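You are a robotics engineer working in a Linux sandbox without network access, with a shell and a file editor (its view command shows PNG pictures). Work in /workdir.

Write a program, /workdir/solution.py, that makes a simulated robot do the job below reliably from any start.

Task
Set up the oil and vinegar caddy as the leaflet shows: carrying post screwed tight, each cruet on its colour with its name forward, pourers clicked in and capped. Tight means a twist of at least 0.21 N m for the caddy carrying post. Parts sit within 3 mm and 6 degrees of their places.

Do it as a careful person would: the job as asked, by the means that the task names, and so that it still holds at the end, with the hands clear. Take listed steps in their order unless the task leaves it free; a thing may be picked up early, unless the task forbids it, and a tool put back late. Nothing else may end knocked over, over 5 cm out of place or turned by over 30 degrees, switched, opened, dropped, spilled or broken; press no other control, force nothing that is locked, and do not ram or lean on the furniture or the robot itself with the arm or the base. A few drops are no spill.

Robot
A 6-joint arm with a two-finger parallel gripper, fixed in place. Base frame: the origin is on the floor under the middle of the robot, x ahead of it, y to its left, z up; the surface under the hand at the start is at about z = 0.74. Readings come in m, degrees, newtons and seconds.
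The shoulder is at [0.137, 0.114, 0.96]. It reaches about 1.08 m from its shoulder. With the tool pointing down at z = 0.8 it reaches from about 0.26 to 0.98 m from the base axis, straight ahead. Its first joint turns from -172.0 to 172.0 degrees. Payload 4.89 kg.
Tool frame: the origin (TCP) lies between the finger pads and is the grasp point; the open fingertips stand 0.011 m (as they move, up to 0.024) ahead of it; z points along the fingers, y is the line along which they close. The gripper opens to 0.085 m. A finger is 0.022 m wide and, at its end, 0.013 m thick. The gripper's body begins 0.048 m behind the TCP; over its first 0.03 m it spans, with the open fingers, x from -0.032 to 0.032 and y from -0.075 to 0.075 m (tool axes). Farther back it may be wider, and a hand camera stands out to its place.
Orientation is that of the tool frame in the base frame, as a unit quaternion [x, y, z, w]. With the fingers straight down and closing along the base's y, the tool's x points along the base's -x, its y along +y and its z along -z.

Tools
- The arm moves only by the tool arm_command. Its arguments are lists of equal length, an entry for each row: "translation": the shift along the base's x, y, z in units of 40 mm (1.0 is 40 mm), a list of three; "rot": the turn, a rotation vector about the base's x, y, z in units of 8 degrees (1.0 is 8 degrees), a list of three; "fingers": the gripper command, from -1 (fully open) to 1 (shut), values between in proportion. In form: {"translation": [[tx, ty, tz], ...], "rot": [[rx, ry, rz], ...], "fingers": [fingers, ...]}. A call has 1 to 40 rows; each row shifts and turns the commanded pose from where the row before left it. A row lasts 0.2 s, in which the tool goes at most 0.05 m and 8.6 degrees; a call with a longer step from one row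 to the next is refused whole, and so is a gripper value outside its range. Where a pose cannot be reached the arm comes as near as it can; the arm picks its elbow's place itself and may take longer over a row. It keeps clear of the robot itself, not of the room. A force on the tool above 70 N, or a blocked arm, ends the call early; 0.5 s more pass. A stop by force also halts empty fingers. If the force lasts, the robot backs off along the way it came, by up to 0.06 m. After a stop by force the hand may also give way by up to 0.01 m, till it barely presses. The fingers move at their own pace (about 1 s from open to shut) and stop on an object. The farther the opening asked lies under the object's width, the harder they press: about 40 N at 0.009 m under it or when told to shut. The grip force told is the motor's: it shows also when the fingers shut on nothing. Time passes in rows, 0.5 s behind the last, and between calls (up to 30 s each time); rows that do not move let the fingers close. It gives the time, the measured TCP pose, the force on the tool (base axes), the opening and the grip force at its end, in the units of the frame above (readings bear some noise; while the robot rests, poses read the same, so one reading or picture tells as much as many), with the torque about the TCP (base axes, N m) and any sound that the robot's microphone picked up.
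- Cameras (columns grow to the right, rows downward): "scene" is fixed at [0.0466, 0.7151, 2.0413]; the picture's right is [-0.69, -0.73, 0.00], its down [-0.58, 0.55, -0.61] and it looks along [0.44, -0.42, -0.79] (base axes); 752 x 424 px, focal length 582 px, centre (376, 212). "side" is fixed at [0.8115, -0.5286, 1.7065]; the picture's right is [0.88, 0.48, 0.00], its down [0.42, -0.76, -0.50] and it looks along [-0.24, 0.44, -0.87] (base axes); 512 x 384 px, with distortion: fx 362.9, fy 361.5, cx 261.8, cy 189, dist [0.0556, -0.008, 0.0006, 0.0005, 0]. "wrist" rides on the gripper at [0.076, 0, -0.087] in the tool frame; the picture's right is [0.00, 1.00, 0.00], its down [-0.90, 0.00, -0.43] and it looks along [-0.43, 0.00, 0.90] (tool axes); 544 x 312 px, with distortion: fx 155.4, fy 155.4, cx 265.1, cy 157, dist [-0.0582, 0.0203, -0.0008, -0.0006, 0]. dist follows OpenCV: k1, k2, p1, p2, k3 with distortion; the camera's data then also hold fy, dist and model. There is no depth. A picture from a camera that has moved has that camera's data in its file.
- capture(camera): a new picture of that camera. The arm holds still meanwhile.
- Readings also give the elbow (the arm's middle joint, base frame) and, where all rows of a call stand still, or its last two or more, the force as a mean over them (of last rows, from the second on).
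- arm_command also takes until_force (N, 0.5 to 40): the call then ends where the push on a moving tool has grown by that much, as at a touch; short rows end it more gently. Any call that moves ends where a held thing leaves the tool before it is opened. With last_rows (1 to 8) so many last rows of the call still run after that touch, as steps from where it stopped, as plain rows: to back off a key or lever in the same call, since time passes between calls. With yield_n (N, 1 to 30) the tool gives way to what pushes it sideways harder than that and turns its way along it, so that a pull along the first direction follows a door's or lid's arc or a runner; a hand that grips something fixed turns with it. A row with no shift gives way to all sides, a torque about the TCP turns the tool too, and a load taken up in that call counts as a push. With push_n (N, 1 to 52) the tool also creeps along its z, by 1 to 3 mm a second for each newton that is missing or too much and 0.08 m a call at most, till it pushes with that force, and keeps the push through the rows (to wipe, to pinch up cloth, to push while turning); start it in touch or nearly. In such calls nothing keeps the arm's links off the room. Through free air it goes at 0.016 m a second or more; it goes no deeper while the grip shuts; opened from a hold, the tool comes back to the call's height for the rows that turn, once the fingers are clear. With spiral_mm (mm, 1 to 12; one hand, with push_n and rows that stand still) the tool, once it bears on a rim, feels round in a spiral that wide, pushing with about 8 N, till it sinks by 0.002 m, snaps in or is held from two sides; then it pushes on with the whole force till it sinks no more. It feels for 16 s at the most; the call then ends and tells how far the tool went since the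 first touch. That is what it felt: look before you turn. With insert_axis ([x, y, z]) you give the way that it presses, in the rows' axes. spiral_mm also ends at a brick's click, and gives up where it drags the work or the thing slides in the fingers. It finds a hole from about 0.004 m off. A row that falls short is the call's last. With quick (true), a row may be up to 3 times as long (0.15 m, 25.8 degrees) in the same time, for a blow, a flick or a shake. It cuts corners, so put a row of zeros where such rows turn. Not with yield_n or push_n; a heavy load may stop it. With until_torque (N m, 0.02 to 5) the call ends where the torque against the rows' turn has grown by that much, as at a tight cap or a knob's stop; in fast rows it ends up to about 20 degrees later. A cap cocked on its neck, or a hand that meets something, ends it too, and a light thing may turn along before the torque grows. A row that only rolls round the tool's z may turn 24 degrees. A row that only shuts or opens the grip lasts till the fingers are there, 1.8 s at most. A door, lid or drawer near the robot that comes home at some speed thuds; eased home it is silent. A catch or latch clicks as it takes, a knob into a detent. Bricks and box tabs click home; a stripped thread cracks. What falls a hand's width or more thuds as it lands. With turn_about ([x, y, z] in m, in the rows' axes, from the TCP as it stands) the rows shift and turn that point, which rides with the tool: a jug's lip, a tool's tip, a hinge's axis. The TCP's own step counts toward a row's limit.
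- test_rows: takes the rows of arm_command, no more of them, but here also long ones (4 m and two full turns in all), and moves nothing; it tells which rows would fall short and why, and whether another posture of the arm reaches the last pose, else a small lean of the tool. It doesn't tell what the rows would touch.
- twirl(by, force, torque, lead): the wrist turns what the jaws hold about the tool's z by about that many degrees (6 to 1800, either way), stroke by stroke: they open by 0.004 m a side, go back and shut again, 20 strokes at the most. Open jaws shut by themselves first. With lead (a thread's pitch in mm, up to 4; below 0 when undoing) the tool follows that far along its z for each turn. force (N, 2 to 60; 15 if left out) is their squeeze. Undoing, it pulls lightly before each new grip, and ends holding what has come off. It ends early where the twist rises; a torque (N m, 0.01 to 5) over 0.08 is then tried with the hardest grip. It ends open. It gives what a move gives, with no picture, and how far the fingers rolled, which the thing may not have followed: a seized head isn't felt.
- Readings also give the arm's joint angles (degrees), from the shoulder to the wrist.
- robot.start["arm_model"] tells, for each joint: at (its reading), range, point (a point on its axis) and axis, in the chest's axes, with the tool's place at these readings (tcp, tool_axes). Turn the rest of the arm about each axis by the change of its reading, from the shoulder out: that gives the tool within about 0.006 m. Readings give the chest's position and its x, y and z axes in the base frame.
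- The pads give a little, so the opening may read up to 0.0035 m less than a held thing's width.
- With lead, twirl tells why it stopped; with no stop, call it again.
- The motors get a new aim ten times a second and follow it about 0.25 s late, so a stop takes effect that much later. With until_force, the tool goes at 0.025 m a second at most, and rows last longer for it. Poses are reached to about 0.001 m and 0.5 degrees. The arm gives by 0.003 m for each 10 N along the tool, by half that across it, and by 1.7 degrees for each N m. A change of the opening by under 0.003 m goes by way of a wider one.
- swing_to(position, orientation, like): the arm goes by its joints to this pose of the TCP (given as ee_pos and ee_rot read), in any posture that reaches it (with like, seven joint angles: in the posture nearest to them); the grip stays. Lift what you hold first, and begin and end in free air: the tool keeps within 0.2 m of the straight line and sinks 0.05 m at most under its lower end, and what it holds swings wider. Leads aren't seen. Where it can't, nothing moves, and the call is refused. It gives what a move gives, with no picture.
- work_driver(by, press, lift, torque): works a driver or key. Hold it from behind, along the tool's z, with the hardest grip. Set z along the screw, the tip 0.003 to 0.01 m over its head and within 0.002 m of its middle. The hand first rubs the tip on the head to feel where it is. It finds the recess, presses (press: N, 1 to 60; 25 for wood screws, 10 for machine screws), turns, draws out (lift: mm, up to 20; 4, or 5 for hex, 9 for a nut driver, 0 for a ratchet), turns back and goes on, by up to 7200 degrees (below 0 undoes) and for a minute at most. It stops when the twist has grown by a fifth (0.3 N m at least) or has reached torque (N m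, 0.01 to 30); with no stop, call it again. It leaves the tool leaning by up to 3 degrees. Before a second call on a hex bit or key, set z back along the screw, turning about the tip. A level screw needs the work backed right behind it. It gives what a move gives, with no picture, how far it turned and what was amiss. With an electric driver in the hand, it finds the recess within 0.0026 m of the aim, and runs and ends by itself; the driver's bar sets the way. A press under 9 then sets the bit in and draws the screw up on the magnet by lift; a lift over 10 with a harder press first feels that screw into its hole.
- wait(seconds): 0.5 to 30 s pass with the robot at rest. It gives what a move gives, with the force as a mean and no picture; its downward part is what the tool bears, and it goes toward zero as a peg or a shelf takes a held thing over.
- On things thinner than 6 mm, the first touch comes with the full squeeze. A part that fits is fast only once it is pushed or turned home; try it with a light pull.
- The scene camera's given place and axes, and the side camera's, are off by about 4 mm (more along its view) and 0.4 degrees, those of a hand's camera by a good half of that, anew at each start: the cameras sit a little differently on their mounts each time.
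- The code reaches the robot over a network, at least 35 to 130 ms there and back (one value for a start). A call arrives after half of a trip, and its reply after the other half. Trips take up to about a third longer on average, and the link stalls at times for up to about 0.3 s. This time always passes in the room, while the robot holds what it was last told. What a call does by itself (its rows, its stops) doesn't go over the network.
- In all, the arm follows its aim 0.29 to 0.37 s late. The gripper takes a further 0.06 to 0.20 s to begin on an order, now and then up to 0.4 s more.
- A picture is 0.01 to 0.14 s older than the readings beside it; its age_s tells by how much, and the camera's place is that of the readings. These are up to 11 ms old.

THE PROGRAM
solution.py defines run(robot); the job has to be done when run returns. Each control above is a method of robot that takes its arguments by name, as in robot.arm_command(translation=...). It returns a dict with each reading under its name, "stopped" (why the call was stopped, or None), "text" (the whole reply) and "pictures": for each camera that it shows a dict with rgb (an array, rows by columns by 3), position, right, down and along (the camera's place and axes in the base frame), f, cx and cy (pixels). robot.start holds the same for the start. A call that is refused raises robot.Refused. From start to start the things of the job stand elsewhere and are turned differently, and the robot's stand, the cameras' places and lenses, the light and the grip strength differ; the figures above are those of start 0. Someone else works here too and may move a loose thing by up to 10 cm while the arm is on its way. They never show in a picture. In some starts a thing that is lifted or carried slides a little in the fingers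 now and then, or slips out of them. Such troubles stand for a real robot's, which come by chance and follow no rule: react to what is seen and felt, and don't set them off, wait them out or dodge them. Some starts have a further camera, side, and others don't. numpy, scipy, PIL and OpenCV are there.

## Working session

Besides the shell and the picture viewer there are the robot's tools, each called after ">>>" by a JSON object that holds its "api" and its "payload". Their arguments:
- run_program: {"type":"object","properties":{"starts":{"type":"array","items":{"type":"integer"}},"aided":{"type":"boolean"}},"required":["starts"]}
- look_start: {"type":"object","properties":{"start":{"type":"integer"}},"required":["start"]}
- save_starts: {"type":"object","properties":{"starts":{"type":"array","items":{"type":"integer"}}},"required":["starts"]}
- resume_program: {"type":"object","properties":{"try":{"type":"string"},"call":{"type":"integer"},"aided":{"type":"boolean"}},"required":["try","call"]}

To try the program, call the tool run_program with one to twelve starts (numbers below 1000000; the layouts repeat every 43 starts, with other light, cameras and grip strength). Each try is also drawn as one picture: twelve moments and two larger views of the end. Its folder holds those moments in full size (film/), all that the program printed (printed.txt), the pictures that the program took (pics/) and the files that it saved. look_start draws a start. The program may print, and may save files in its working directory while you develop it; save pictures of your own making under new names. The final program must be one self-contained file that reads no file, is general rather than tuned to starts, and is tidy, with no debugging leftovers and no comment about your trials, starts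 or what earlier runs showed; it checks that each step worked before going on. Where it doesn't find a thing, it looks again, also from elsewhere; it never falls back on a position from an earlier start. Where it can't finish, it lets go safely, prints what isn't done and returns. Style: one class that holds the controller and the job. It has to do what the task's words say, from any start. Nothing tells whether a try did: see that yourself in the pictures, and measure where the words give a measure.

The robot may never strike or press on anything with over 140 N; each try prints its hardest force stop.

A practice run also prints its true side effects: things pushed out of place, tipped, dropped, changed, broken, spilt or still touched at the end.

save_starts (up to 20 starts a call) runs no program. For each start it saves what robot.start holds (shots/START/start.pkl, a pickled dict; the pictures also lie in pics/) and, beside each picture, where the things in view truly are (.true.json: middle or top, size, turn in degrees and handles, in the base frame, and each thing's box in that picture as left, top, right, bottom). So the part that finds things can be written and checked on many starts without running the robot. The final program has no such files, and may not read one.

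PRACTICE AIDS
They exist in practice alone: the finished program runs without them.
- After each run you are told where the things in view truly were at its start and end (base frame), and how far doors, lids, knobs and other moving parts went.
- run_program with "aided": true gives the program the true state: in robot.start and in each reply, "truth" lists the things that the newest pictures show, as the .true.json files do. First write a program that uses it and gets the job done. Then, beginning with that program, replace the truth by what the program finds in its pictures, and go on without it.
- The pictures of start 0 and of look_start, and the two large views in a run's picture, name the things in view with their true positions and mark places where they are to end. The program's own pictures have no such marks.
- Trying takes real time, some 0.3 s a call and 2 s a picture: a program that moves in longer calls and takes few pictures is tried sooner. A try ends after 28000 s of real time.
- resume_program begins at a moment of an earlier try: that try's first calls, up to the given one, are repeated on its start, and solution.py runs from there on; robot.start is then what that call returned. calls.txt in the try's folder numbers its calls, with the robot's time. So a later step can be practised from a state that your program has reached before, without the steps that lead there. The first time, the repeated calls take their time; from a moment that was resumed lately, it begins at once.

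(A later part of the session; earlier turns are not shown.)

>>> {"api": "run_program", "payload": {"starts": [1022,1027]}}

```text
start 1022: the program ran to its end; ended at 1910 s after 783 calls; force stops 0; side effects: none; picture: runs/045_start1022/film.png
truly, at the start (base frame, m): cruet caddy base middle [0.675, 0.166, 0.776], turned 87.0 degrees; black caddy pillar middle [0.722, -0.054, 0.76], turned -174.0 degrees; black caddy pillar middle [0.583, 0.105, 0.76], turned -60.0 degrees; caddy guard rail middle [0.836, 0.09, 0.757], turned -90.0 degrees; green cruet middle [0.792, 0.309, 0.801], turned -2.0 degrees; white dust cap middle [0.647, -0.06, 0.754], turned -113.0 degrees; yellow cruet middle [0.71, 0.554, 0.801], turned -140.0 degrees; white dust cap middle [0.691, -0.271, 0.754], turned -51.0 degrees; blue cruet middle [0.759, 0.461, 0.801], turned -24.0 degrees; white dust cap middle [0.691, -0.215, 0.754], turned 167.0 degrees; red cruet middle [0.878, 0.437, 0.801], turned 152.0 degrees; white dust cap middle [0.61, -0.214, 0.754], turned 2.0 degrees; caddy carrying post middle [0.708, -0.368, 0.804], turned 116.0 degrees; steel pourer middle [0.761, -0.408, 0.764], turned 1.0 degrees; steel pourer middle [1.035, -0.195, 0.764], turned 158.0 degrees; steel pourer middle [0.867, -0.129, 0.764], turned -105.0 degrees
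truly, at the end (base frame, m): cruet caddy base middle [0.675, 0.166, 0.776], turned 87.0 degrees; black caddy pillar middle [0.683, 0.334, 0.782], turned -141.0 degrees; black caddy pillar middle [0.667, -0.002, 0.782], turned -63.0 degrees; caddy guard rail middle [0.674, 0.166, 0.798], turned 87.0 degrees; green cruet middle [0.668, 0.039, 0.823], turned 87.0 degrees; white dust cap middle [0.68, 0.293, 0.91], turned -62.0 degrees; yellow cruet middle [0.673, 0.105, 0.823], turned 87.0 degrees; white dust cap middle [0.679, 0.224, 0.91], turned -12.0 degrees; blue cruet middle [0.679, 0.225, 0.823], turned 88.0 degrees; white dust cap middle [0.668, 0.039, 0.91], turned -176.0 degrees; red cruet middle [0.681, 0.293, 0.823], turned 87.0 degrees; white dust cap middle [0.673, 0.105, 0.91], turned 34.0 degrees; caddy carrying post middle [0.675, 0.166, 0.866], turned 103.0 degrees; steel pourer middle [0.668, 0.039, 0.894], turned 29.0 degrees; steel pourer middle [0.679, 0.225, 0.894], turned 94.0 degrees; steel pourer middle [0.673, 0.105, 0.894], turned -66.0 degrees
the red cap: the cap isn't where it was.
The caddy is set up.

start 1027: the program ran to its end; ended at 1760 s after 698 calls; force stops 0; side effects: none; picture: runs/045_start1027/film.png
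truly, at the start (base frame, m): cruet caddy base middle [0.632, 0.054, 0.776], turned -87.0 degrees; black caddy pillar middle [0.528, -0.35, 0.76], turned -169.0 degrees; black caddy pillar middle [0.858, -0.351, 0.76], turned -127.0 degrees; caddy guard rail middle [0.745, 0.014, 0.757], turned -91.0 degrees; green cruet middle [0.839, 0.26, 0.801], turned 14.0 degrees; white dust cap middle [0.814, -0.378, 0.754], turned 66.0 degrees; yellow cruet middle [0.523, 0.054, 0.801], turned -57.0 degrees; white dust cap middle [0.806, -0.289, 0.754], turned -90.0 degrees; blue cruet middle [0.736, 0.365, 0.801], turned -87.0 degrees; white dust cap middle [0.925, -0.401, 0.754], turned 72.0 degrees; red cruet middle [0.577, 0.413, 0.801], turned 151.0 degrees; white dust cap middle [0.714, -0.229, 0.754], turned 25.0 degrees; caddy carrying post middle [0.846, -0.488, 0.804], turned 10.0 degrees; steel pourer middle [0.68, -0.169, 0.764], turned -54.0 degrees; steel pourer middle [0.624, -0.555, 0.752], turned 3.0 degrees; steel pourer middle [0.522, -0.194, 0.764], turned -133.0 degrees
truly, at the end (base frame, m): cruet caddy base middle [0.633, 0.053, 0.776], turned -87.0 degrees; black caddy pillar middle [0.623, 0.221, 0.782], turned -155.0 degrees; black caddy pillar middle [0.643, -0.114, 0.782], turned -143.0 degrees; caddy guard rail middle [0.632, 0.054, 0.798], turned -87.0 degrees; green cruet middle [0.625, 0.181, 0.823], turned -86.0 degrees; white dust cap middle [0.636, -0.006, 0.91], turned 60.0 degrees; yellow cruet middle [0.629, 0.115, 0.823], turned -86.0 degrees; white dust cap middle [0.629, 0.115, 0.91], turned -93.0 degrees; blue cruet middle [0.636, -0.006, 0.823], turned -88.0 degrees; white dust cap middle [0.64, -0.071, 0.91], turned 55.0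 degrees; red cruet middle [0.64, -0.072, 0.823], turned -84.0 degrees; white dust cap middle [0.625, 0.181, 0.91], turned 37.0 degrees; caddy carrying post middle [0.633, 0.053, 0.866], turned -169.0 degrees; steel pourer middle [0.636, -0.006, 0.894], turned -91.0 degrees; steel pourer middle [0.64, -0.072, 0.894], turned -2.0 degrees; steel pourer middle [0.625, 0.181, 0.894], turned -89.0 degrees
The caddy is set up.
```

```bash
cd /workdir && cat runs/045_start1022/printed.txt | tail -5; ls runs/045_start1022 | head; uptime
```

```text
the red cap: the cap isn't where it was.
The caddy is set up.
calls.txt
film
film.png
pics
printed.txt
solution.py
 01:59:55 up  9:31,  0 users,  load average: 0.09, 0.19, 0.40
```

View /workdir/runs/045_start1027/film.png

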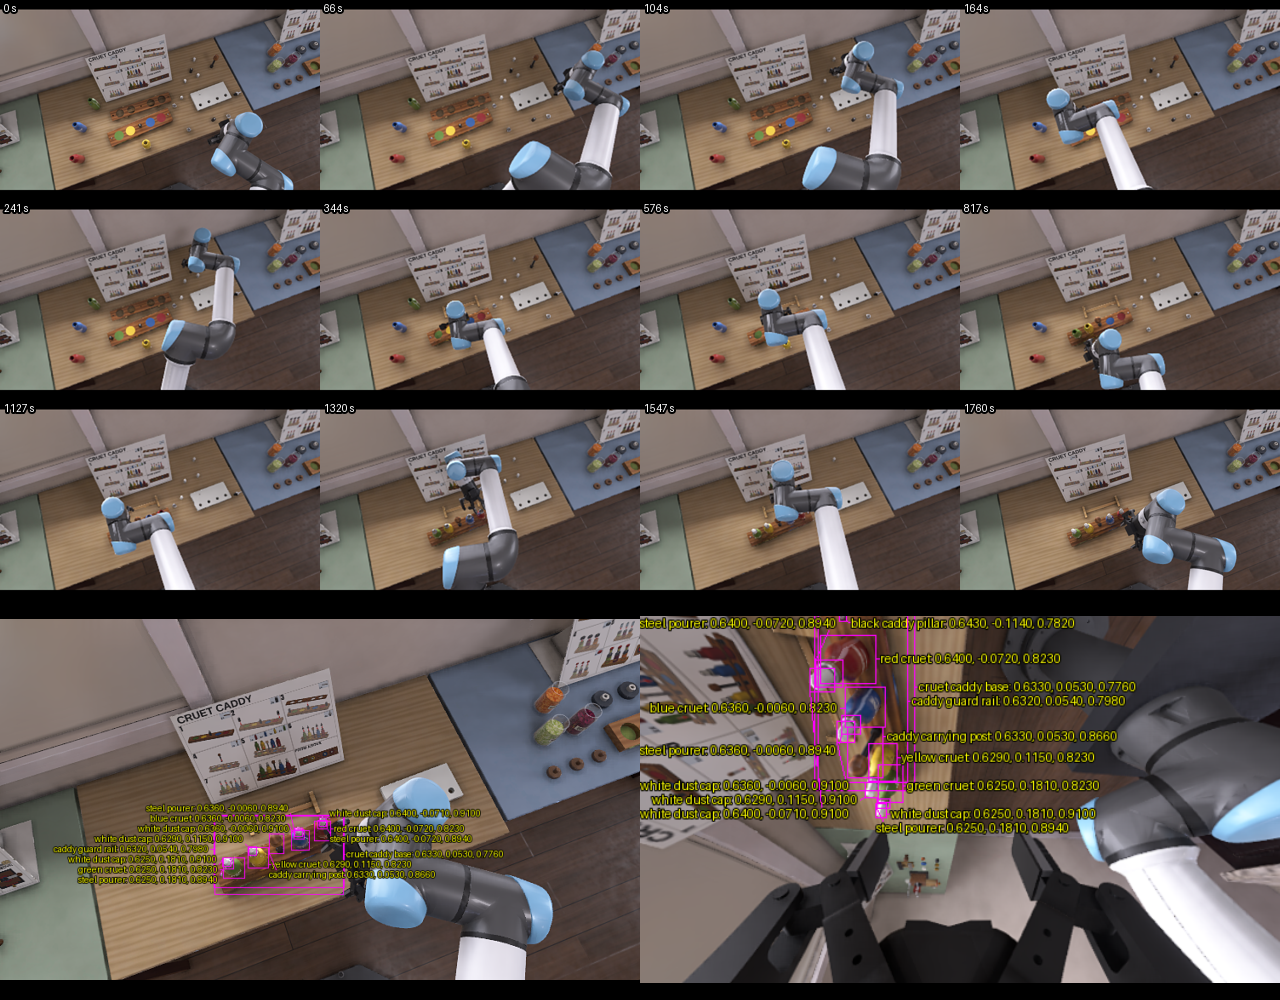

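>>> {"api": "run_program", "payload": {"starts": [1029,1033,1040,1044,1049,1053,1057,1061]}}

```text
start 1029: the program ran to its end; ended at 1731 s after 717 calls; force stops 0; side effects: none; picture: runs/046_start1029/film.png
truly, at the start (base frame, m): cruet caddy base middle [0.436, -0.222, 0.776], turned -137.0 degrees; black caddy pillar middle [0.348, -0.604, 0.76], turned -49.0 degrees; black caddy pillar middle [0.191, -0.367, 0.76], turned 142.0 degrees; caddy guard rail middle [0.557, -0.358, 0.757], turned -134.0 degrees; green cruet middle [0.718, -0.141, 0.801], turned -32.0 degrees; white dust cap middle [0.243, -0.338, 0.754], turned -14.0 degrees; yellow cruet middle [0.927, -0.147, 0.801], turned 79.0 degrees; white dust cap middle [0.485, -0.706, 0.754], turned 54.0 degrees; blue cruet middle [0.624, -0.042, 0.801], turned -40.0 degrees; white dust cap middle [0.294, -0.391, 0.754], turned -16.0 degrees; red cruet middle [0.828, -0.303, 0.801], turned -61.0 degrees; white dust cap middle [0.364, -0.432, 0.754], turned -151.0 degrees; caddy carrying post middle [0.148, -0.467, 0.804], turned -145.0 degrees; steel pourer middle [0.232, -0.404, 0.764], turned -63.0 degrees; steel pourer middle [0.164, -0.664, 0.764], turned 40.0 degrees; steel pourer middle [0.324, -0.787, 0.764], turned -60.0 degrees
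truly, at the end (base frame, m): cruet caddy base middle [0.436, -0.222, 0.776], turned -137.0 degrees; black caddy pillar middle [0.315, -0.337, 0.782], turned -46.0 degrees; black caddy pillar middle [0.559, -0.107, 0.782], turned -135.0 degrees; caddy guard rail middle [0.438, -0.222, 0.798], turned -137.0 degrees; green cruet middle [0.529, -0.136, 0.823], turned -136.0 degrees; white dust cap middle [0.48, -0.182, 0.91], turned 34.0 degrees; yellow cruet middle [0.48, -0.182, 0.823], turned -136.0 degrees; white dust cap middle [0.345, -0.31, 0.91], turned -31.0 degrees; blue cruet middle [0.392, -0.263, 0.823], turned -135.0 degrees; white dust cap middle [0.392, -0.263, 0.91], turned -62.0 degrees; red cruet middle [0.344, -0.31, 0.823], turned -137.0 degrees; white dust cap middle [0.529, -0.136, 0.91], turned -171.0 degrees; caddy carrying post middle [0.436, -0.222, 0.866], turned 78.0 degrees; steel pourer middle [0.529, -0.136, 0.894], turned -10.0 degrees; steel pourer middle [0.392, -0.263, 0.894], turned 43.0 degrees; steel pourer middle [0.344, -0.31, 0.894], turned -46.0 degrees
The caddy is set up.

start 1033: the program ran to its end; ended at 1614 s after 674 calls; force stops 0; side effects: none; picture: runs/046_start1033/film.png
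truly, at the start (base frame, m): cruet caddy base middle [0.69, 0.105, 0.776], turned -91.0 degrees; black caddy pillar middle [0.634, -0.136, 0.76], turned -120.0 degrees; black caddy pillar middle [0.762, 0.092, 0.76], turned 111.0 degrees; caddy guard rail middle [0.836, 0.09, 0.757], turned -90.0 degrees; green cruet middle [0.787, 0.32, 0.801], turned 148.0 degrees; white dust cap middle [0.767, -0.022, 0.754], turned 174.0 degrees; yellow cruet middle [0.6, 0.161, 0.801], turned 150.0 degrees; white dust cap middle [0.66, -0.227, 0.754], turned 32.0 degrees; blue cruet middle [0.84, 0.403, 0.801], turned -105.0 degrees; white dust cap middle [0.583, -0.126, 0.754], turned -178.0 degrees; red cruet middle [0.684, 0.42, 0.801], turned -128.0 degrees; white dust cap middle [0.714, -0.387, 0.754], turned -176.0 degrees; caddy carrying post middle [0.695, -0.153, 0.804], turned 138.0 degrees; steel pourer middle [0.97, -0.194, 0.764], turned 103.0 degrees; steel pourer middle [0.731, -0.437, 0.764], turned -61.0 degrees; steel pourer middle [0.643, -0.325, 0.764], turned -175.0 degrees
truly, at the end (base frame, m): cruet caddy base middle [0.689, 0.108, 0.776], turned -91.0 degrees; black caddy pillar middle [0.686, -0.06, 0.782], turned -170.0 degrees; black caddy pillar middle [0.692, 0.276, 0.782], turned 119.0 degrees; caddy guard rail middle [0.688, 0.109, 0.798], turned -91.0 degrees; green cruet middle [0.691, 0.236, 0.823], turned -91.0 degrees; white dust cap middle [0.687, -0.017, 0.91], turned 122.0 degrees; yellow cruet middle [0.689, 0.167, 0.823], turned -90.0 degrees; white dust cap middle [0.689, 0.168, 0.91], turned 36.0 degrees; blue cruet middle [0.687, 0.048, 0.823], turned -91.0 degrees; white dust cap middle [0.691, 0.236, 0.91], turned -130.0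 degrees; red cruet middle [0.687, -0.018, 0.823], turned -91.0 degrees; white dust cap middle [0.687, 0.048, 0.91], turned 147.0 degrees; caddy carrying post middle [0.689, 0.108, 0.866], turned 98.0 degrees; steel pourer middle [0.687, -0.018, 0.894], turned 91.0 degrees; steel pourer middle [0.687, 0.048, 0.894], turned -63.0 degrees; steel pourer middle [0.689, 0.167, 0.894], turned -96.0 degrees
The caddy is set up.

start 1040: the program ran to its end; ended at 1692 s after 709 calls; force stops 0; side effects: none; picture: runs/046_start1040/film.png
truly, at the start (base frame, m): cruet caddy base middle [0.664, 0.064, 0.776], turned -89.0 degrees; black caddy pillar middle [0.96, -0.296, 0.76], turned 99.0 degrees; black caddy pillar middle [0.758, 0.006, 0.76], turned 115.0 degrees; caddy guard rail middle [0.868, 0.121, 0.757], turned -83.0 degrees; green cruet middle [0.878, 0.367, 0.801], turned -49.0 degrees; white dust cap middle [0.984, -0.209, 0.754], turned 36.0 degrees; yellow cruet middle [0.709, 0.505, 0.801], turned -128.0 degrees; white dust cap middle [0.782, -0.04, 0.754], turned 129.0 degrees; blue cruet middle [0.776, 0.388, 0.801], turned -66.0 degrees; white dust cap middle [0.641, -0.16, 0.754], turned -38.0 degrees; red cruet middle [0.638, 0.444, 0.801], turned 97.0 degrees; white dust cap middle [0.844, -0.11, 0.754], turned 39.0 degrees; caddy carrying post middle [0.598, -0.217, 0.804], turned 176.0 degrees; steel pourer middle [0.915, -0.262, 0.764], turned 110.0 degrees; steel pourer middle [0.761, -0.398, 0.764], turned -99.0 degrees; steel pourer middle [0.7, -0.16, 0.764], turned 156.0 degrees
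truly, at the end (base frame, m): cruet caddy base middle [0.665, 0.065, 0.776], turned -89.0 degrees; black caddy pillar middle [0.667, -0.103, 0.782], turned 81.0 degrees; black caddy pillar middle [0.662, 0.233, 0.782], turned 136.0 degrees; caddy guard rail middle [0.665, 0.065, 0.798], turned -89.0 degrees; green cruet middle [0.663, 0.192, 0.823], turned -89.0 degrees; white dust cap middle [0.666, -0.062, 0.91], turned 36.0 degrees; yellow cruet middle [0.663, 0.126, 0.823], turned -89.0 degrees; white dust cap middle [0.663, 0.192, 0.91], turned 87.0 degrees; blue cruet middle [0.666, 0.005, 0.823], turned -89.0 degrees; white dust cap middle [0.666, 0.006, 0.91], turned -97.0 degrees; red cruet middle [0.666, -0.062, 0.823], turned -88.0 degrees; white dust cap middle [0.663, 0.126, 0.91], turned -11.0 degrees; caddy carrying post middle [0.665, 0.065, 0.866], turned 157.0 degrees; steel pourer middle [0.663, 0.192, 0.894], turned 131.0 degrees; steel pourer middle [0.666, 0.005, 0.894], turned -69.0 degrees; steel pourer middle [0.666, -0.062, 0.894], turned 168.0 degrees
The caddy is set up.

start 1044: the program ran to its end; ended at 2026 s after 837 calls; force stops 0; side effects: none; picture: runs/046_start1044/film.png
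truly, at the start (base frame, m): cruet caddy base middle [0.568, 0.177, 0.776], turned -80.0 degrees; black caddy pillar middle [0.523, -0.165, 0.76], turned 78.0 degrees; black caddy pillar middle [0.528, -0.217, 0.76], turned 169.0 degrees; caddy guard rail middle [0.703, 0.15, 0.757], turned -86.0 degrees; green cruet middle [0.721, 0.492, 0.801], turned 114.0 degrees; white dust cap middle [0.53, -0.262, 0.754], turned 62.0 degrees; yellow cruet middle [0.57, 0.476, 0.801], turned -147.0 degrees; white dust cap middle [0.596, -0.157, 0.754], turned -29.0 degrees; blue cruet middle [0.576, 0.603, 0.801], turned -18.0 degrees; white dust cap middle [0.671, -0.351, 0.754], turned 155.0 degrees; red cruet middle [0.709, 0.417, 0.801], turned -111.0 degrees; white dust cap middle [0.99, -0.114, 0.754], turned 37.0 degrees; caddy carrying post middle [0.813, -0.071, 0.804], turned -76.0 degrees; steel pourer middle [0.511, -0.11, 0.764], turned 57.0 degrees; steel pourer middle [0.793, -0.327, 0.764], turned 128.0 degrees; steel pourer middle [0.966, -0.257, 0.764], turned -20.0 degrees
truly, at the end (base frame, m): cruet caddy base middle [0.568, 0.177, 0.776], turned -80.0 degrees; black caddy pillar middle [0.538, 0.342, 0.782], turned 128.0 degrees; black caddy pillar middle [0.598, 0.011, 0.782], turned -86.0 degrees; caddy guard rail middle [0.567, 0.177, 0.798], turned -80.0 degrees; green cruet middle [0.545, 0.301, 0.823], turned -79.0 degrees; white dust cap middle [0.557, 0.235, 0.91], turned 87.0 degrees; yellow cruet middle [0.557, 0.235, 0.823], turned -80.0 degrees; white dust cap middle [0.579, 0.118, 0.91], turned -29.0 degrees; blue cruet middle [0.579, 0.118, 0.823], turned -79.0 degrees; white dust cap middle [0.545, 0.301, 0.91], turned -150.0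 degrees; red cruet middle [0.589, 0.053, 0.823], turned -80.0 degrees; white dust cap middle [0.589, 0.052, 0.91], turned 47.0 degrees; caddy carrying post middle [0.568, 0.177, 0.866], turned -96.0 degrees; steel pourer middle [0.557, 0.235, 0.894], turned 108.0 degrees; steel pourer middle [0.545, 0.301, 0.894], turned 148.0 degrees; steel pourer middle [0.589, 0.053, 0.894], turned -19.0 degrees
the right pillar: the pillar slipped out of the fingers.
the blue cruet: the cruet slipped out of the fingers.
The caddy is set up.

start 1049: the program ran to its end; ended at 1684 s after 689 calls; force stops 0; side effects: none; picture: runs/046_start1049/film.png
truly, at the start (base frame, m): cruet caddy base middle [0.532, 0.223, 0.776], turned -99.0 degrees; black caddy pillar middle [0.486, -0.088, 0.76], turned -131.0 degrees; black caddy pillar middle [0.755, 0.044, 0.76], turned -125.0 degrees; caddy guard rail middle [0.659, 0.226, 0.757], turned -87.0 degrees; green cruet middle [0.488, 0.538, 0.801], turned -5.0 degrees; white dust cap middle [0.82, -0.223, 0.754], turned 69.0 degrees; yellow cruet middle [0.606, 0.465, 0.801], turned 4.0 degrees; white dust cap middle [0.754, -0.127, 0.754], turned 3.0 degrees; blue cruet middle [0.672, 0.628, 0.801], turned 27.0 degrees; white dust cap middle [0.761, -0.048, 0.754], turned -49.0 degrees; red cruet middle [0.74, 0.435, 0.801], turned -179.0 degrees; white dust cap middle [0.541, -0.081, 0.754], turned -83.0 degrees; caddy carrying post middle [0.722, -0.301, 0.804], turned 155.0 degrees; steel pourer middle [0.5, -0.284, 0.764], turned 81.0 degrees; steel pourer middle [0.762, -0.244, 0.764], turned -115.0 degrees; steel pourer middle [0.499, -0.03, 0.764], turned -56.0 degrees
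truly, at the end (base frame, m): cruet caddy base middle [0.532, 0.223, 0.776], turned -99.0 degrees; black caddy pillar middle [0.506, 0.057, 0.782], turned -160.0 degrees; black caddy pillar middle [0.557, 0.39, 0.782], turned -94.0 degrees; caddy guard rail middle [0.532, 0.223, 0.798], turned -99.0 degrees; green cruet middle [0.55, 0.349, 0.823], turned -99.0 degrees; white dust cap middle [0.55, 0.35, 0.91], turned 90.0 degrees; yellow cruet middle [0.54, 0.284, 0.823], turned -99.0 degrees; white dust cap middle [0.54, 0.284, 0.91], turned 29.0 degrees; blue cruet middle [0.523, 0.164, 0.823], turned -100.0 degrees; white dust cap middle [0.513, 0.099, 0.91], turned -47.0 degrees; red cruet middle [0.513, 0.099, 0.823], turned -100.0 degrees; white dust cap middle [0.523, 0.164, 0.91], turned -71.0 degrees; caddy carrying post middle [0.532, 0.223, 0.866], turned 146.0 degrees; steel pourer middle [0.54, 0.284, 0.894], turned 110.0 degrees; steel pourer middle [0.55, 0.349, 0.894], turned -64.0 degrees; steel pourer middle [0.513, 0.099, 0.894], turned -66.0 degrees
The caddy is set up.

start 1053: the program ran to its end; ended at 1761 s after 733 calls; force stops 0; side effects: none; picture: runs/046_start1053/film.png
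truly, at the start (base frame, m): cruet caddy base middle [0.593, 0.071, 0.776], turned -90.0 degrees; black caddy pillar middle [0.638, -0.492, 0.76], turned 176.0 degrees; black caddy pillar middle [0.592, -0.308, 0.76], turned 161.0 degrees; caddy guard rail middle [0.736, 0.078, 0.757], turned -90.0 degrees; green cruet middle [0.788, 0.314, 0.801], turned 40.0 degrees; white dust cap middle [0.782, -0.241, 0.754], turned 162.0 degrees; yellow cruet middle [0.498, 0.118, 0.801], turned -82.0 degrees; white dust cap middle [0.802, 0.061, 0.754], turned -168.0 degrees; blue cruet middle [0.676, 0.326, 0.801], turned -32.0 degrees; white dust cap middle [0.59, -0.185, 0.754], turned 135.0 degrees; red cruet middle [0.627, 0.523, 0.801], turned 80.0 degrees; white dust cap middle [0.555, -0.246, 0.754], turned 55.0 degrees; caddy carrying post middle [0.497, -0.292, 0.804], turned -12.0 degrees; steel pourer middle [0.827, -0.264, 0.764], turned 96.0 degrees; steel pourer middle [0.655, -0.154, 0.764], turned 119.0 degrees; steel pourer middle [0.739, -0.472, 0.764], turned -101.0 degrees
truly, at the end (base frame, m): cruet caddy base middle [0.593, 0.071, 0.776], turned -90.0 degrees; black caddy pillar middle [0.592, 0.239, 0.782], turned -165.0 degrees; black caddy pillar middle [0.594, -0.097, 0.782], turned 171.0 degrees; caddy guard rail middle [0.594, 0.072, 0.798], turned -90.0 degrees; green cruet middle [0.591, 0.198, 0.823], turned -89.0 degrees; white dust cap middle [0.591, 0.197, 0.91], turned -159.0 degrees; yellow cruet middle [0.592, 0.132, 0.823], turned -89.0 degrees; white dust cap middle [0.592, 0.131, 0.91], turned -158.0 degrees; blue cruet middle [0.593, 0.011, 0.823], turned -90.0 degrees; white dust cap middle [0.594, -0.057, 0.91], turned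 155.0 degrees; red cruet middle [0.594, -0.057, 0.823], turned -90.0 degrees; white dust cap middle [0.594, 0.011, 0.91], turned 52.0 degrees; caddy carrying post middle [0.593, 0.071, 0.866], turned -41.0 degrees; steel pourer middle [0.591, 0.198, 0.894], turned 108.0 degrees; steel pourer middle [0.594, -0.057, 0.894], turned 29.0 degrees; steel pourer middle [0.592, 0.132, 0.894], turned -20.0 degrees
the yellow cap: the cap isn't where it was.
The caddy is set up.

start 1057: the program ran to its end; ended at 1788 s after 695 calls; force stops 0; side effects: none; picture: runs/046_start1057/film.png
truly, at the start (base frame, m): cruet caddy base middle [0.629, 0.137, 0.776], turned 85.0 degrees; black caddy pillar middle [0.535, 0.076, 0.76], turned 136.0 degrees; black caddy pillar middle [0.692, -0.383, 0.76], turned 51.0 degrees; caddy guard rail middle [0.751, 0.156, 0.757], turned -86.0 degrees; green cruet middle [0.861, 0.565, 0.801], turned -49.0 degrees; white dust cap middle [0.831, -0.09, 0.754], turned 5.0 degrees; yellow cruet middle [0.582, 0.431, 0.801], turned -123.0 degrees; white dust cap middle [0.898, -0.118, 0.754], turned -10.0 degrees; blue cruet middle [0.722, 0.604, 0.801], turned 166.0 degrees; white dust cap middle [0.798, -0.159, 0.754], turned -15.0 degrees; red cruet middle [0.51, 0.35, 0.801], turned -154.0 degrees; white dust cap middle [0.662, -0.086, 0.754], turned 115.0 degrees; caddy carrying post middle [0.797, -0.347, 0.804], turned 176.0 degrees; steel pourer middle [0.522, 0.125, 0.764], turned -159.0 degrees; steel pourer middle [0.786, -0.226, 0.764], turned 164.0 degrees; steel pourer middle [0.64, -0.142, 0.768], turned -75.0 degrees
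truly, at the end (base frame, m): cruet caddy base middle [0.63, 0.137, 0.776], turned 85.0 degrees; black caddy pillar middle [0.645, 0.304, 0.782], turned 162.0 degrees; black caddy pillar middle [0.614, -0.03, 0.782], turned 75.0 degrees; caddy guard rail middle [0.629, 0.138, 0.798], turned 85.0 degrees; green cruet middle [0.618, 0.011, 0.823], turned 84.0 degrees; white dust cap middle [0.634, 0.196, 0.91], turned -1.0 degrees; yellow cruet middle [0.624, 0.078, 0.823], turned 86.0 degrees; white dust cap middle [0.624, 0.078, 0.91], turned -6.0 degrees; blue cruet middle [0.635, 0.196, 0.823], turned 87.0 degrees; white dust cap middle [0.618, 0.011, 0.91], turned -12.0 degrees; red cruet middle [0.641, 0.264, 0.823], turned 85.0 degrees; white dust cap middle [0.641, 0.264, 0.91], turned 50.0 degrees; caddy carrying post middle [0.63, 0.137, 0.866], turned -125.0 degrees; steel pourer middle [0.618, 0.011, 0.894], turned -114.0 degrees; steel pourer middle [0.635, 0.196, 0.894], turned -140.0 degrees; steel pourer middle [0.641, 0.264, 0.894], turned -29.0 degrees
The caddy is set up.

start 1061: the program ran to its end; ended at 2046 s after 794 calls; force stops 0; side effects: none; picture: runs/046_start1061/film.png
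truly, at the start (base frame, m): cruet caddy base middle [0.604, 0.034, 0.776], turned -83.0 degrees; black caddy pillar middle [0.502, -0.005, 0.76], turned -30.0 degrees; black caddy pillar middle [0.579, -0.256, 0.76], turned 12.0 degrees; caddy guard rail middle [0.747, -0.008, 0.757], turned -93.0 degrees; green cruet middle [0.818, 0.282, 0.801], turned 117.0 degrees; white dust cap middle [0.827, -0.453, 0.754], turned 168.0 degrees; yellow cruet middle [0.767, 0.464, 0.801], turned -118.0 degrees; white dust cap middle [0.624, -0.24, 0.754], turned 52.0 degrees; blue cruet middle [0.635, 0.274, 0.801], turned 171.0 degrees; white dust cap middle [0.563, -0.191, 0.754], turned -74.0 degrees; red cruet middle [0.541, 0.337, 0.801], turned -83.0 degrees; white dust cap middle [0.595, -0.331, 0.754], turned 142.0 degrees; caddy carrying post middle [0.653, 0.091, 0.753], turned -177.0 degrees; steel pourer middle [0.613, -0.281, 0.752], turned 81.0 degrees; steel pourer middle [0.79, -0.509, 0.764], turned -87.0 degrees; steel pourer middle [0.523, -0.446, 0.764], turned -65.0 degrees
truly, at the end (base frame, m): cruet caddy base middle [0.604, 0.035, 0.776], turned -83.0 degrees; black caddy pillar middle [0.583, 0.201, 0.782], turned -13.0 degrees; black caddy pillar middle [0.624, -0.132, 0.782], turned 19.0 degrees; caddy guard rail middle [0.603, 0.034, 0.798], turned -83.0 degrees; green cruet middle [0.589, 0.159, 0.823], turned -82.0 degrees; white dust cap middle [0.588, 0.16, 0.91], turned 176.0 degrees; yellow cruet middle [0.597, 0.093, 0.823], turned -83.0 degrees; white dust cap middle [0.61, -0.024, 0.91], turned 37.0 degrees; blue cruet middle [0.61, -0.024, 0.823], turned -81.0 degrees; white dust cap middle [0.62, -0.092, 0.91], turned -95.0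 degrees; red cruet middle [0.62, -0.091, 0.823], turned -84.0 degrees; white dust cap middle [0.597, 0.093, 0.91], turned 149.0 degrees; caddy carrying post middle [0.604, 0.035, 0.866], turned 111.0 degrees; steel pourer middle [0.62, -0.091, 0.894], turned 93.0 degrees; steel pourer middle [0.589, 0.159, 0.894], turned -48.0 degrees; steel pourer middle [0.61, -0.024, 0.894], turned -18.0 degrees
The caddy is set up.
```

```bash
cd /workdir && python - <<'E'
import numpy as np
R={1022:((.675,.166,87),[(.668,.039,87),(.673,.105,87),(.679,.225,88),(.681,.293,87)],(.674,.166,87)),
1027:((.633,.053,-87),[(.625,.181,-86),(.629,.115,-86),(.636,-.006,-88),(.640,-.072,-84)],(.632,.054,-87)),
1029:((.436,-.222,-137),[(.529,-.136,-136),(.48,-.182,-136),(.392,-.263,-135),(.344,-.31,-137)],(.438,-.222,-137)),
1033:((.689,.108,-91),[(.691,.236,-91),(.689,.167,-90),(.687,.048,-91),(.687,-.018,-91)],(.688,.109,-91)),
1040:((.665,.065,-89),[(.663,.192,-89),(.663,.126,-89),(.666,.005,-89),(.666,-.062,-88)],(.665,.065,-89)),
1044:((.568,.177,-80),[(.545,.301,-79),(.557,.235,-80),(.579,.118,-79),(.589,.053,-80)],(.567,.177,-80)),
1049:((.532,.223,-99),[(.55,.349,-99),(.54,.284,-99),(.523,.164,-100),(.513,.099,-100)],(.532,.223,-99)),
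1053:((.593,.071,-90),[(.591,.198,-89),(.592,.132,-89),(.593,.011,-90),(.594,-.057,-90)],(.594,.072,-90)),
1057:((.63,.137,85),[(.618,.011,84),(.624,.078,86),(.635,.196,87),(.641,.264,85)],(.629,.138,85)),
1061:((.604,.035,-83),[(.589,.159,-82),(.597,.093,-83),(.61,-.024,-81),(.62,-.091,-84)],(.603,.034,-83))}
for s,(b,cs,r) in R.items():
    u=np.array([np.cos(np.radians(b[2])),np.sin(np.radians(b[2]))])
    o=[np.linalg.norm(np.array(c[:2])-np.array(b[:2])-u*d)*1e3 for c,d in zip(cs,(-.127,-.06,.06,.127))]
    print(s,'cruets mm',np.round(o,1),'deg',[c[2]-b[2] for c in cs],'rail mm',round(np.hypot(r[0]-b[0],r[1]-b[1])*1e3,1))
E
grep -n "twirl" runs/046_start1029/calls.txt | cut -c1-300 | head; grep -n "twirl" -B3 -A28 solution.py | sed -n 1,120p
```

```text
1022 cruets mm [0.4 1.6 1.3 0.7] deg [0, 0, 1, 0] rail mm 1.0
1027 cruets mm [1.8 2.3 0.9 1.9] deg [1, 1, -1, 3] rail mm 1.4
1029 cruets mm [0.6 0.9 0.1 1.6] deg [1, 1, 2, 0] rail mm 2.0
1033 cruets mm [1.  1.4 1.  1. ] deg [0, 1, 0, 0] rail mm 1.4
1040 cruets mm [0.2 1.4 0.  1.2] deg [0, 0, 0, 1] rail mm 0.0
1044 cruets mm [1.4 1.2 0.6 1.5] deg [1, 0, 1, 0] rail mm 1.0
1049 cruets mm [2.  2.2 0.5 1.7] deg [0, 0, -1, -1] rail mm 0.0
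1053 cruets mm [2.  1.4 0.  1.4] deg [1, 1, 0, 0] rail mm 1.4
1057 cruets mm [1.1 1.1 0.8 0.5] deg [-1, 1, 2, 0] rail mm 1.4
1061 cruets mm [2.1 1.6 1.4 0.5] deg [1, 0, 2, -1] rail mm 1.4
176:176 435.7 s twirl
178:178 493.0 s twirl
1734-        """Runs the post in the fingers down its thread, till it takes the twist without turning on."""
1735-        self.held = self.in_hand = None
1736-        for _ in range(4):
1737:            self.note(self.robot.twirl(by=1800, force=15, torque=TWIST, lead=1.0))
1738-            self.pos, self.rot, opening = self.seen_pos, self.seen_rot, self.reply["gripper_width"]
1739-            if "twist" in (self.reply["stopped"] or ""):
1740-                self.set_fingers(0.0)
1741-                self.stay(2)
1742-                post.fast = self.send([self.pos] * 30, turn(np.outer(np.arange(1, 31), UP), -0.7) @ self.rot,
1743-                                      until_torque=TWIST)
1744-            self.set_fingers(opening)
1745-            if post.fast:
1746-                break
1747-        self.lift(0.045)
1748-        self.opening = OPEN
1749-
1750-    def press_home(self, pourer):
1751-        """Presses on a pourer's collar with the fingertips, one to each side of the spout."""
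1752-        self.opening = 0.014
1753-        pos = world(pourer, UP * (ROUND["pourer"][2][1] * MM + fingertip_reach(self.opening)))
1754-        scene, rots = obstacles(self.room(pourer)), pointing(YAWS, 0)
1755-        rot = min(rots[self.can_reach(pos, rots)], default=pointing(0, 0),
1756-                  key=lambda rot: self.effort(pos, rot) - self.clearance(scene, pos, rot, self.opening, 0.012) / 0.004)
1757-        self.travel(pos + 0.045 * UP, rot)
1758-        self.glide(pos + 0.033 * UP, rot, 0.002)
1759-        if self.glide(pos - 0.005 * UP, rot, 0.001, until_force=4):
1760-            self.stay(4, push_n=20)
1761-        self.lift(0.045)
1762-        self.opening = OPEN
1763-
1764-    def holds_on(self):
1765-        """Whether a light pull at the held pourer or post takes up the weight of the cruet or the caddy."""
```

View /workdir/runs/046_start1044/film.png

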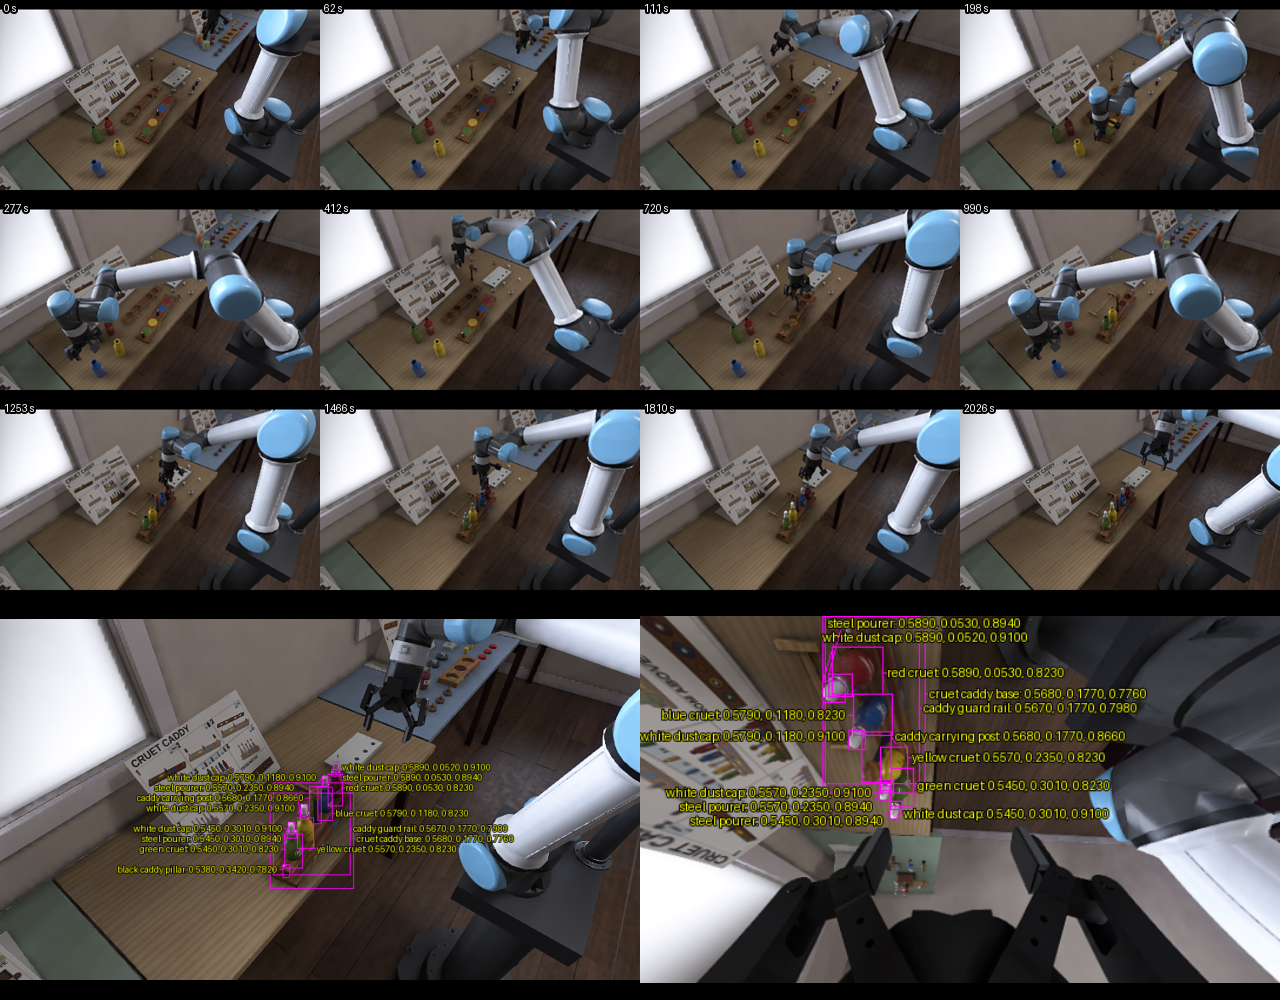

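```bash
cd /workdir && cmp solution.py sol.py && cmp solution.py runs/046_start1029/solution.py && echo same; grep -n "^class \|^def run\|^import\|^from" solution.py; grep -n -i "start [0-9]\|trial\|earlier run\|debug\|todo\|layout\|pickle\|imwrite\|\.save" solution.py; grep -n "print(" solution.py; grep -n "^TWIST" solution.py; sed -n 1,30p solution.py; sed -n 1850,1906p solution.py
```

```text
same
6:from collections import Counter
7:from contextlib import suppress
8:from functools import lru_cache
9:from itertools import product
10:from types import SimpleNamespace
12:import cv2
13:import numpy as np
14:from scipy.spatial import ConvexHull
15:from scipy.spatial.transform import Rotation
732:class Caddy:
1905:def run(robot):
1881:                print(f"{describe(step)}: {trouble}.")
1895:            print("The caddy is set up.")
1897:            print(f"Stopped, as {trouble}. Not done or not checked: "
84:TWIST = 0.32
"""Sets up the oil and vinegar caddy: pillars, rail, post, cruets, pourers and caps.

Every thing is a set of convex solids. The same solids serve to find it in the hand camera's
pictures, to tell what hides it, and to keep the hand clear of it.
"""
from collections import Counter
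from contextlib import suppress
from functools import lru_cache
from itertools import product
from types import SimpleNamespace

import cv2
import numpy as np
from scipy.spatial import ConvexHull
from scipy.spatial.transform import Rotation

MM = 0.001
UP = np.array([0.0, 0.0, 1.0])
TABLE_HEIGHT = 0.74
OPEN, RELEASE = 0.085, 0.014
SIDES = 24

# Round parts from the foot up, in mm: (from height, to height, lower radius, upper radius, tone).
ROUND = {
    "pillar": [(0, 32, 8.6, 8.6, "dark"), (32, 40, 3.4, 3.4, "steel")],
    "post": [(0, 14, 9.3, 9.3, "iron"), (14, 95, 5.5, 5.5, "iron"), (95, 101, 11, 15, "brown"),
             (101, 121, 15, 15, "brown"), (121, 129, 15, 10, "brown")],
    "cruet": [(0, 86, 21.5, 21.5, "own"), (86, 102, 21.5, 12.3, "own"), (102, 122, 12.3, 12.3, "own")],
    "pourer": [(0, 13, 5.3, 7.5, "dark"), (13, 19, 11.5, 11.5, "steel"), (19, 23, 11.5, 11.5, "steel"),
               (23, 48, 4.3, 2.6, "steel")],
            self.set_fingers(min(self.reply["gripper_width"] + RELEASE, OPEN))
            self.lift(0.05)
            self.opening = OPEN
        elif self.is_mounted(part):
            self.glide(self.pos - 0.012 * UP, step=0.001, until_force=3)
            self.let_go()
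        else:
            self.lift(0.06)
            self.put_down(copy_of(part), YAWS if part.kind in ROUND and is_standing(part) else [0])

    def recover(self, attempt, kind, colour, at):
        """Frees the hand and looks over the table again; a part that was on its way may be in its seat after all."""
        self.free_hand()
        if (kind, at) in self.begun and not self.fitted(kind, at):
            part = self.seat_of(kind, colour, at)
            part.at, part.fast = at, kind not in PROUD
            self.mounted.append(part)
            with suppress(RuntimeError):
                self.check_seat(part)
        self.survey(0.05 * (attempt % 3 - 1))

    def persist(self, action, step):
        """Tries an action for a step of the leaflet till it works, with a fresh look round after each trouble."""
        for attempt in range(TRIES):
            try:
                if not self.eye_error.any():
                    self.get_bearings()
                if attempt or not self.survey_views:
                    self.recover(attempt + 1, *step)
                return action(*step)
            except self.troubles as trouble:
                print(f"{describe(step)}: {trouble}.")
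        raise RuntimeError(f"{describe(step)} didn't work in {TRIES} tries")

    def last_look(self, kind, colour, at):
        """Makes sure that a cruet is still capped and still shows its name."""
        views = self.mount(kind, colour, at)
        self.true_up(self.fitted("cruet", at), views, 3.3, 1.8)

    def work(self):
        tasks = [(self.mount, step) for step in STEPS] + [(self.last_look, step) for step in STEPS[-4:]]
        try:
            while tasks:
                self.persist(*tasks[0])
                tasks.pop(0)
            print("The caddy is set up.")
        except RuntimeError as trouble:
            print(f"Stopped, as {trouble}. Not done or not checked: "
                  + ", ".join(dict.fromkeys(describe(step) for _, step in tasks)) + ".")
            with suppress(*self.troubles):
                self.free_hand()
        with suppress(*self.troubles):
            self.glide(np.r_[self.pos[:2], max(self.pos[2], self.floor + 0.36)])


def run(robot):
    Caddy(robot).work()
```

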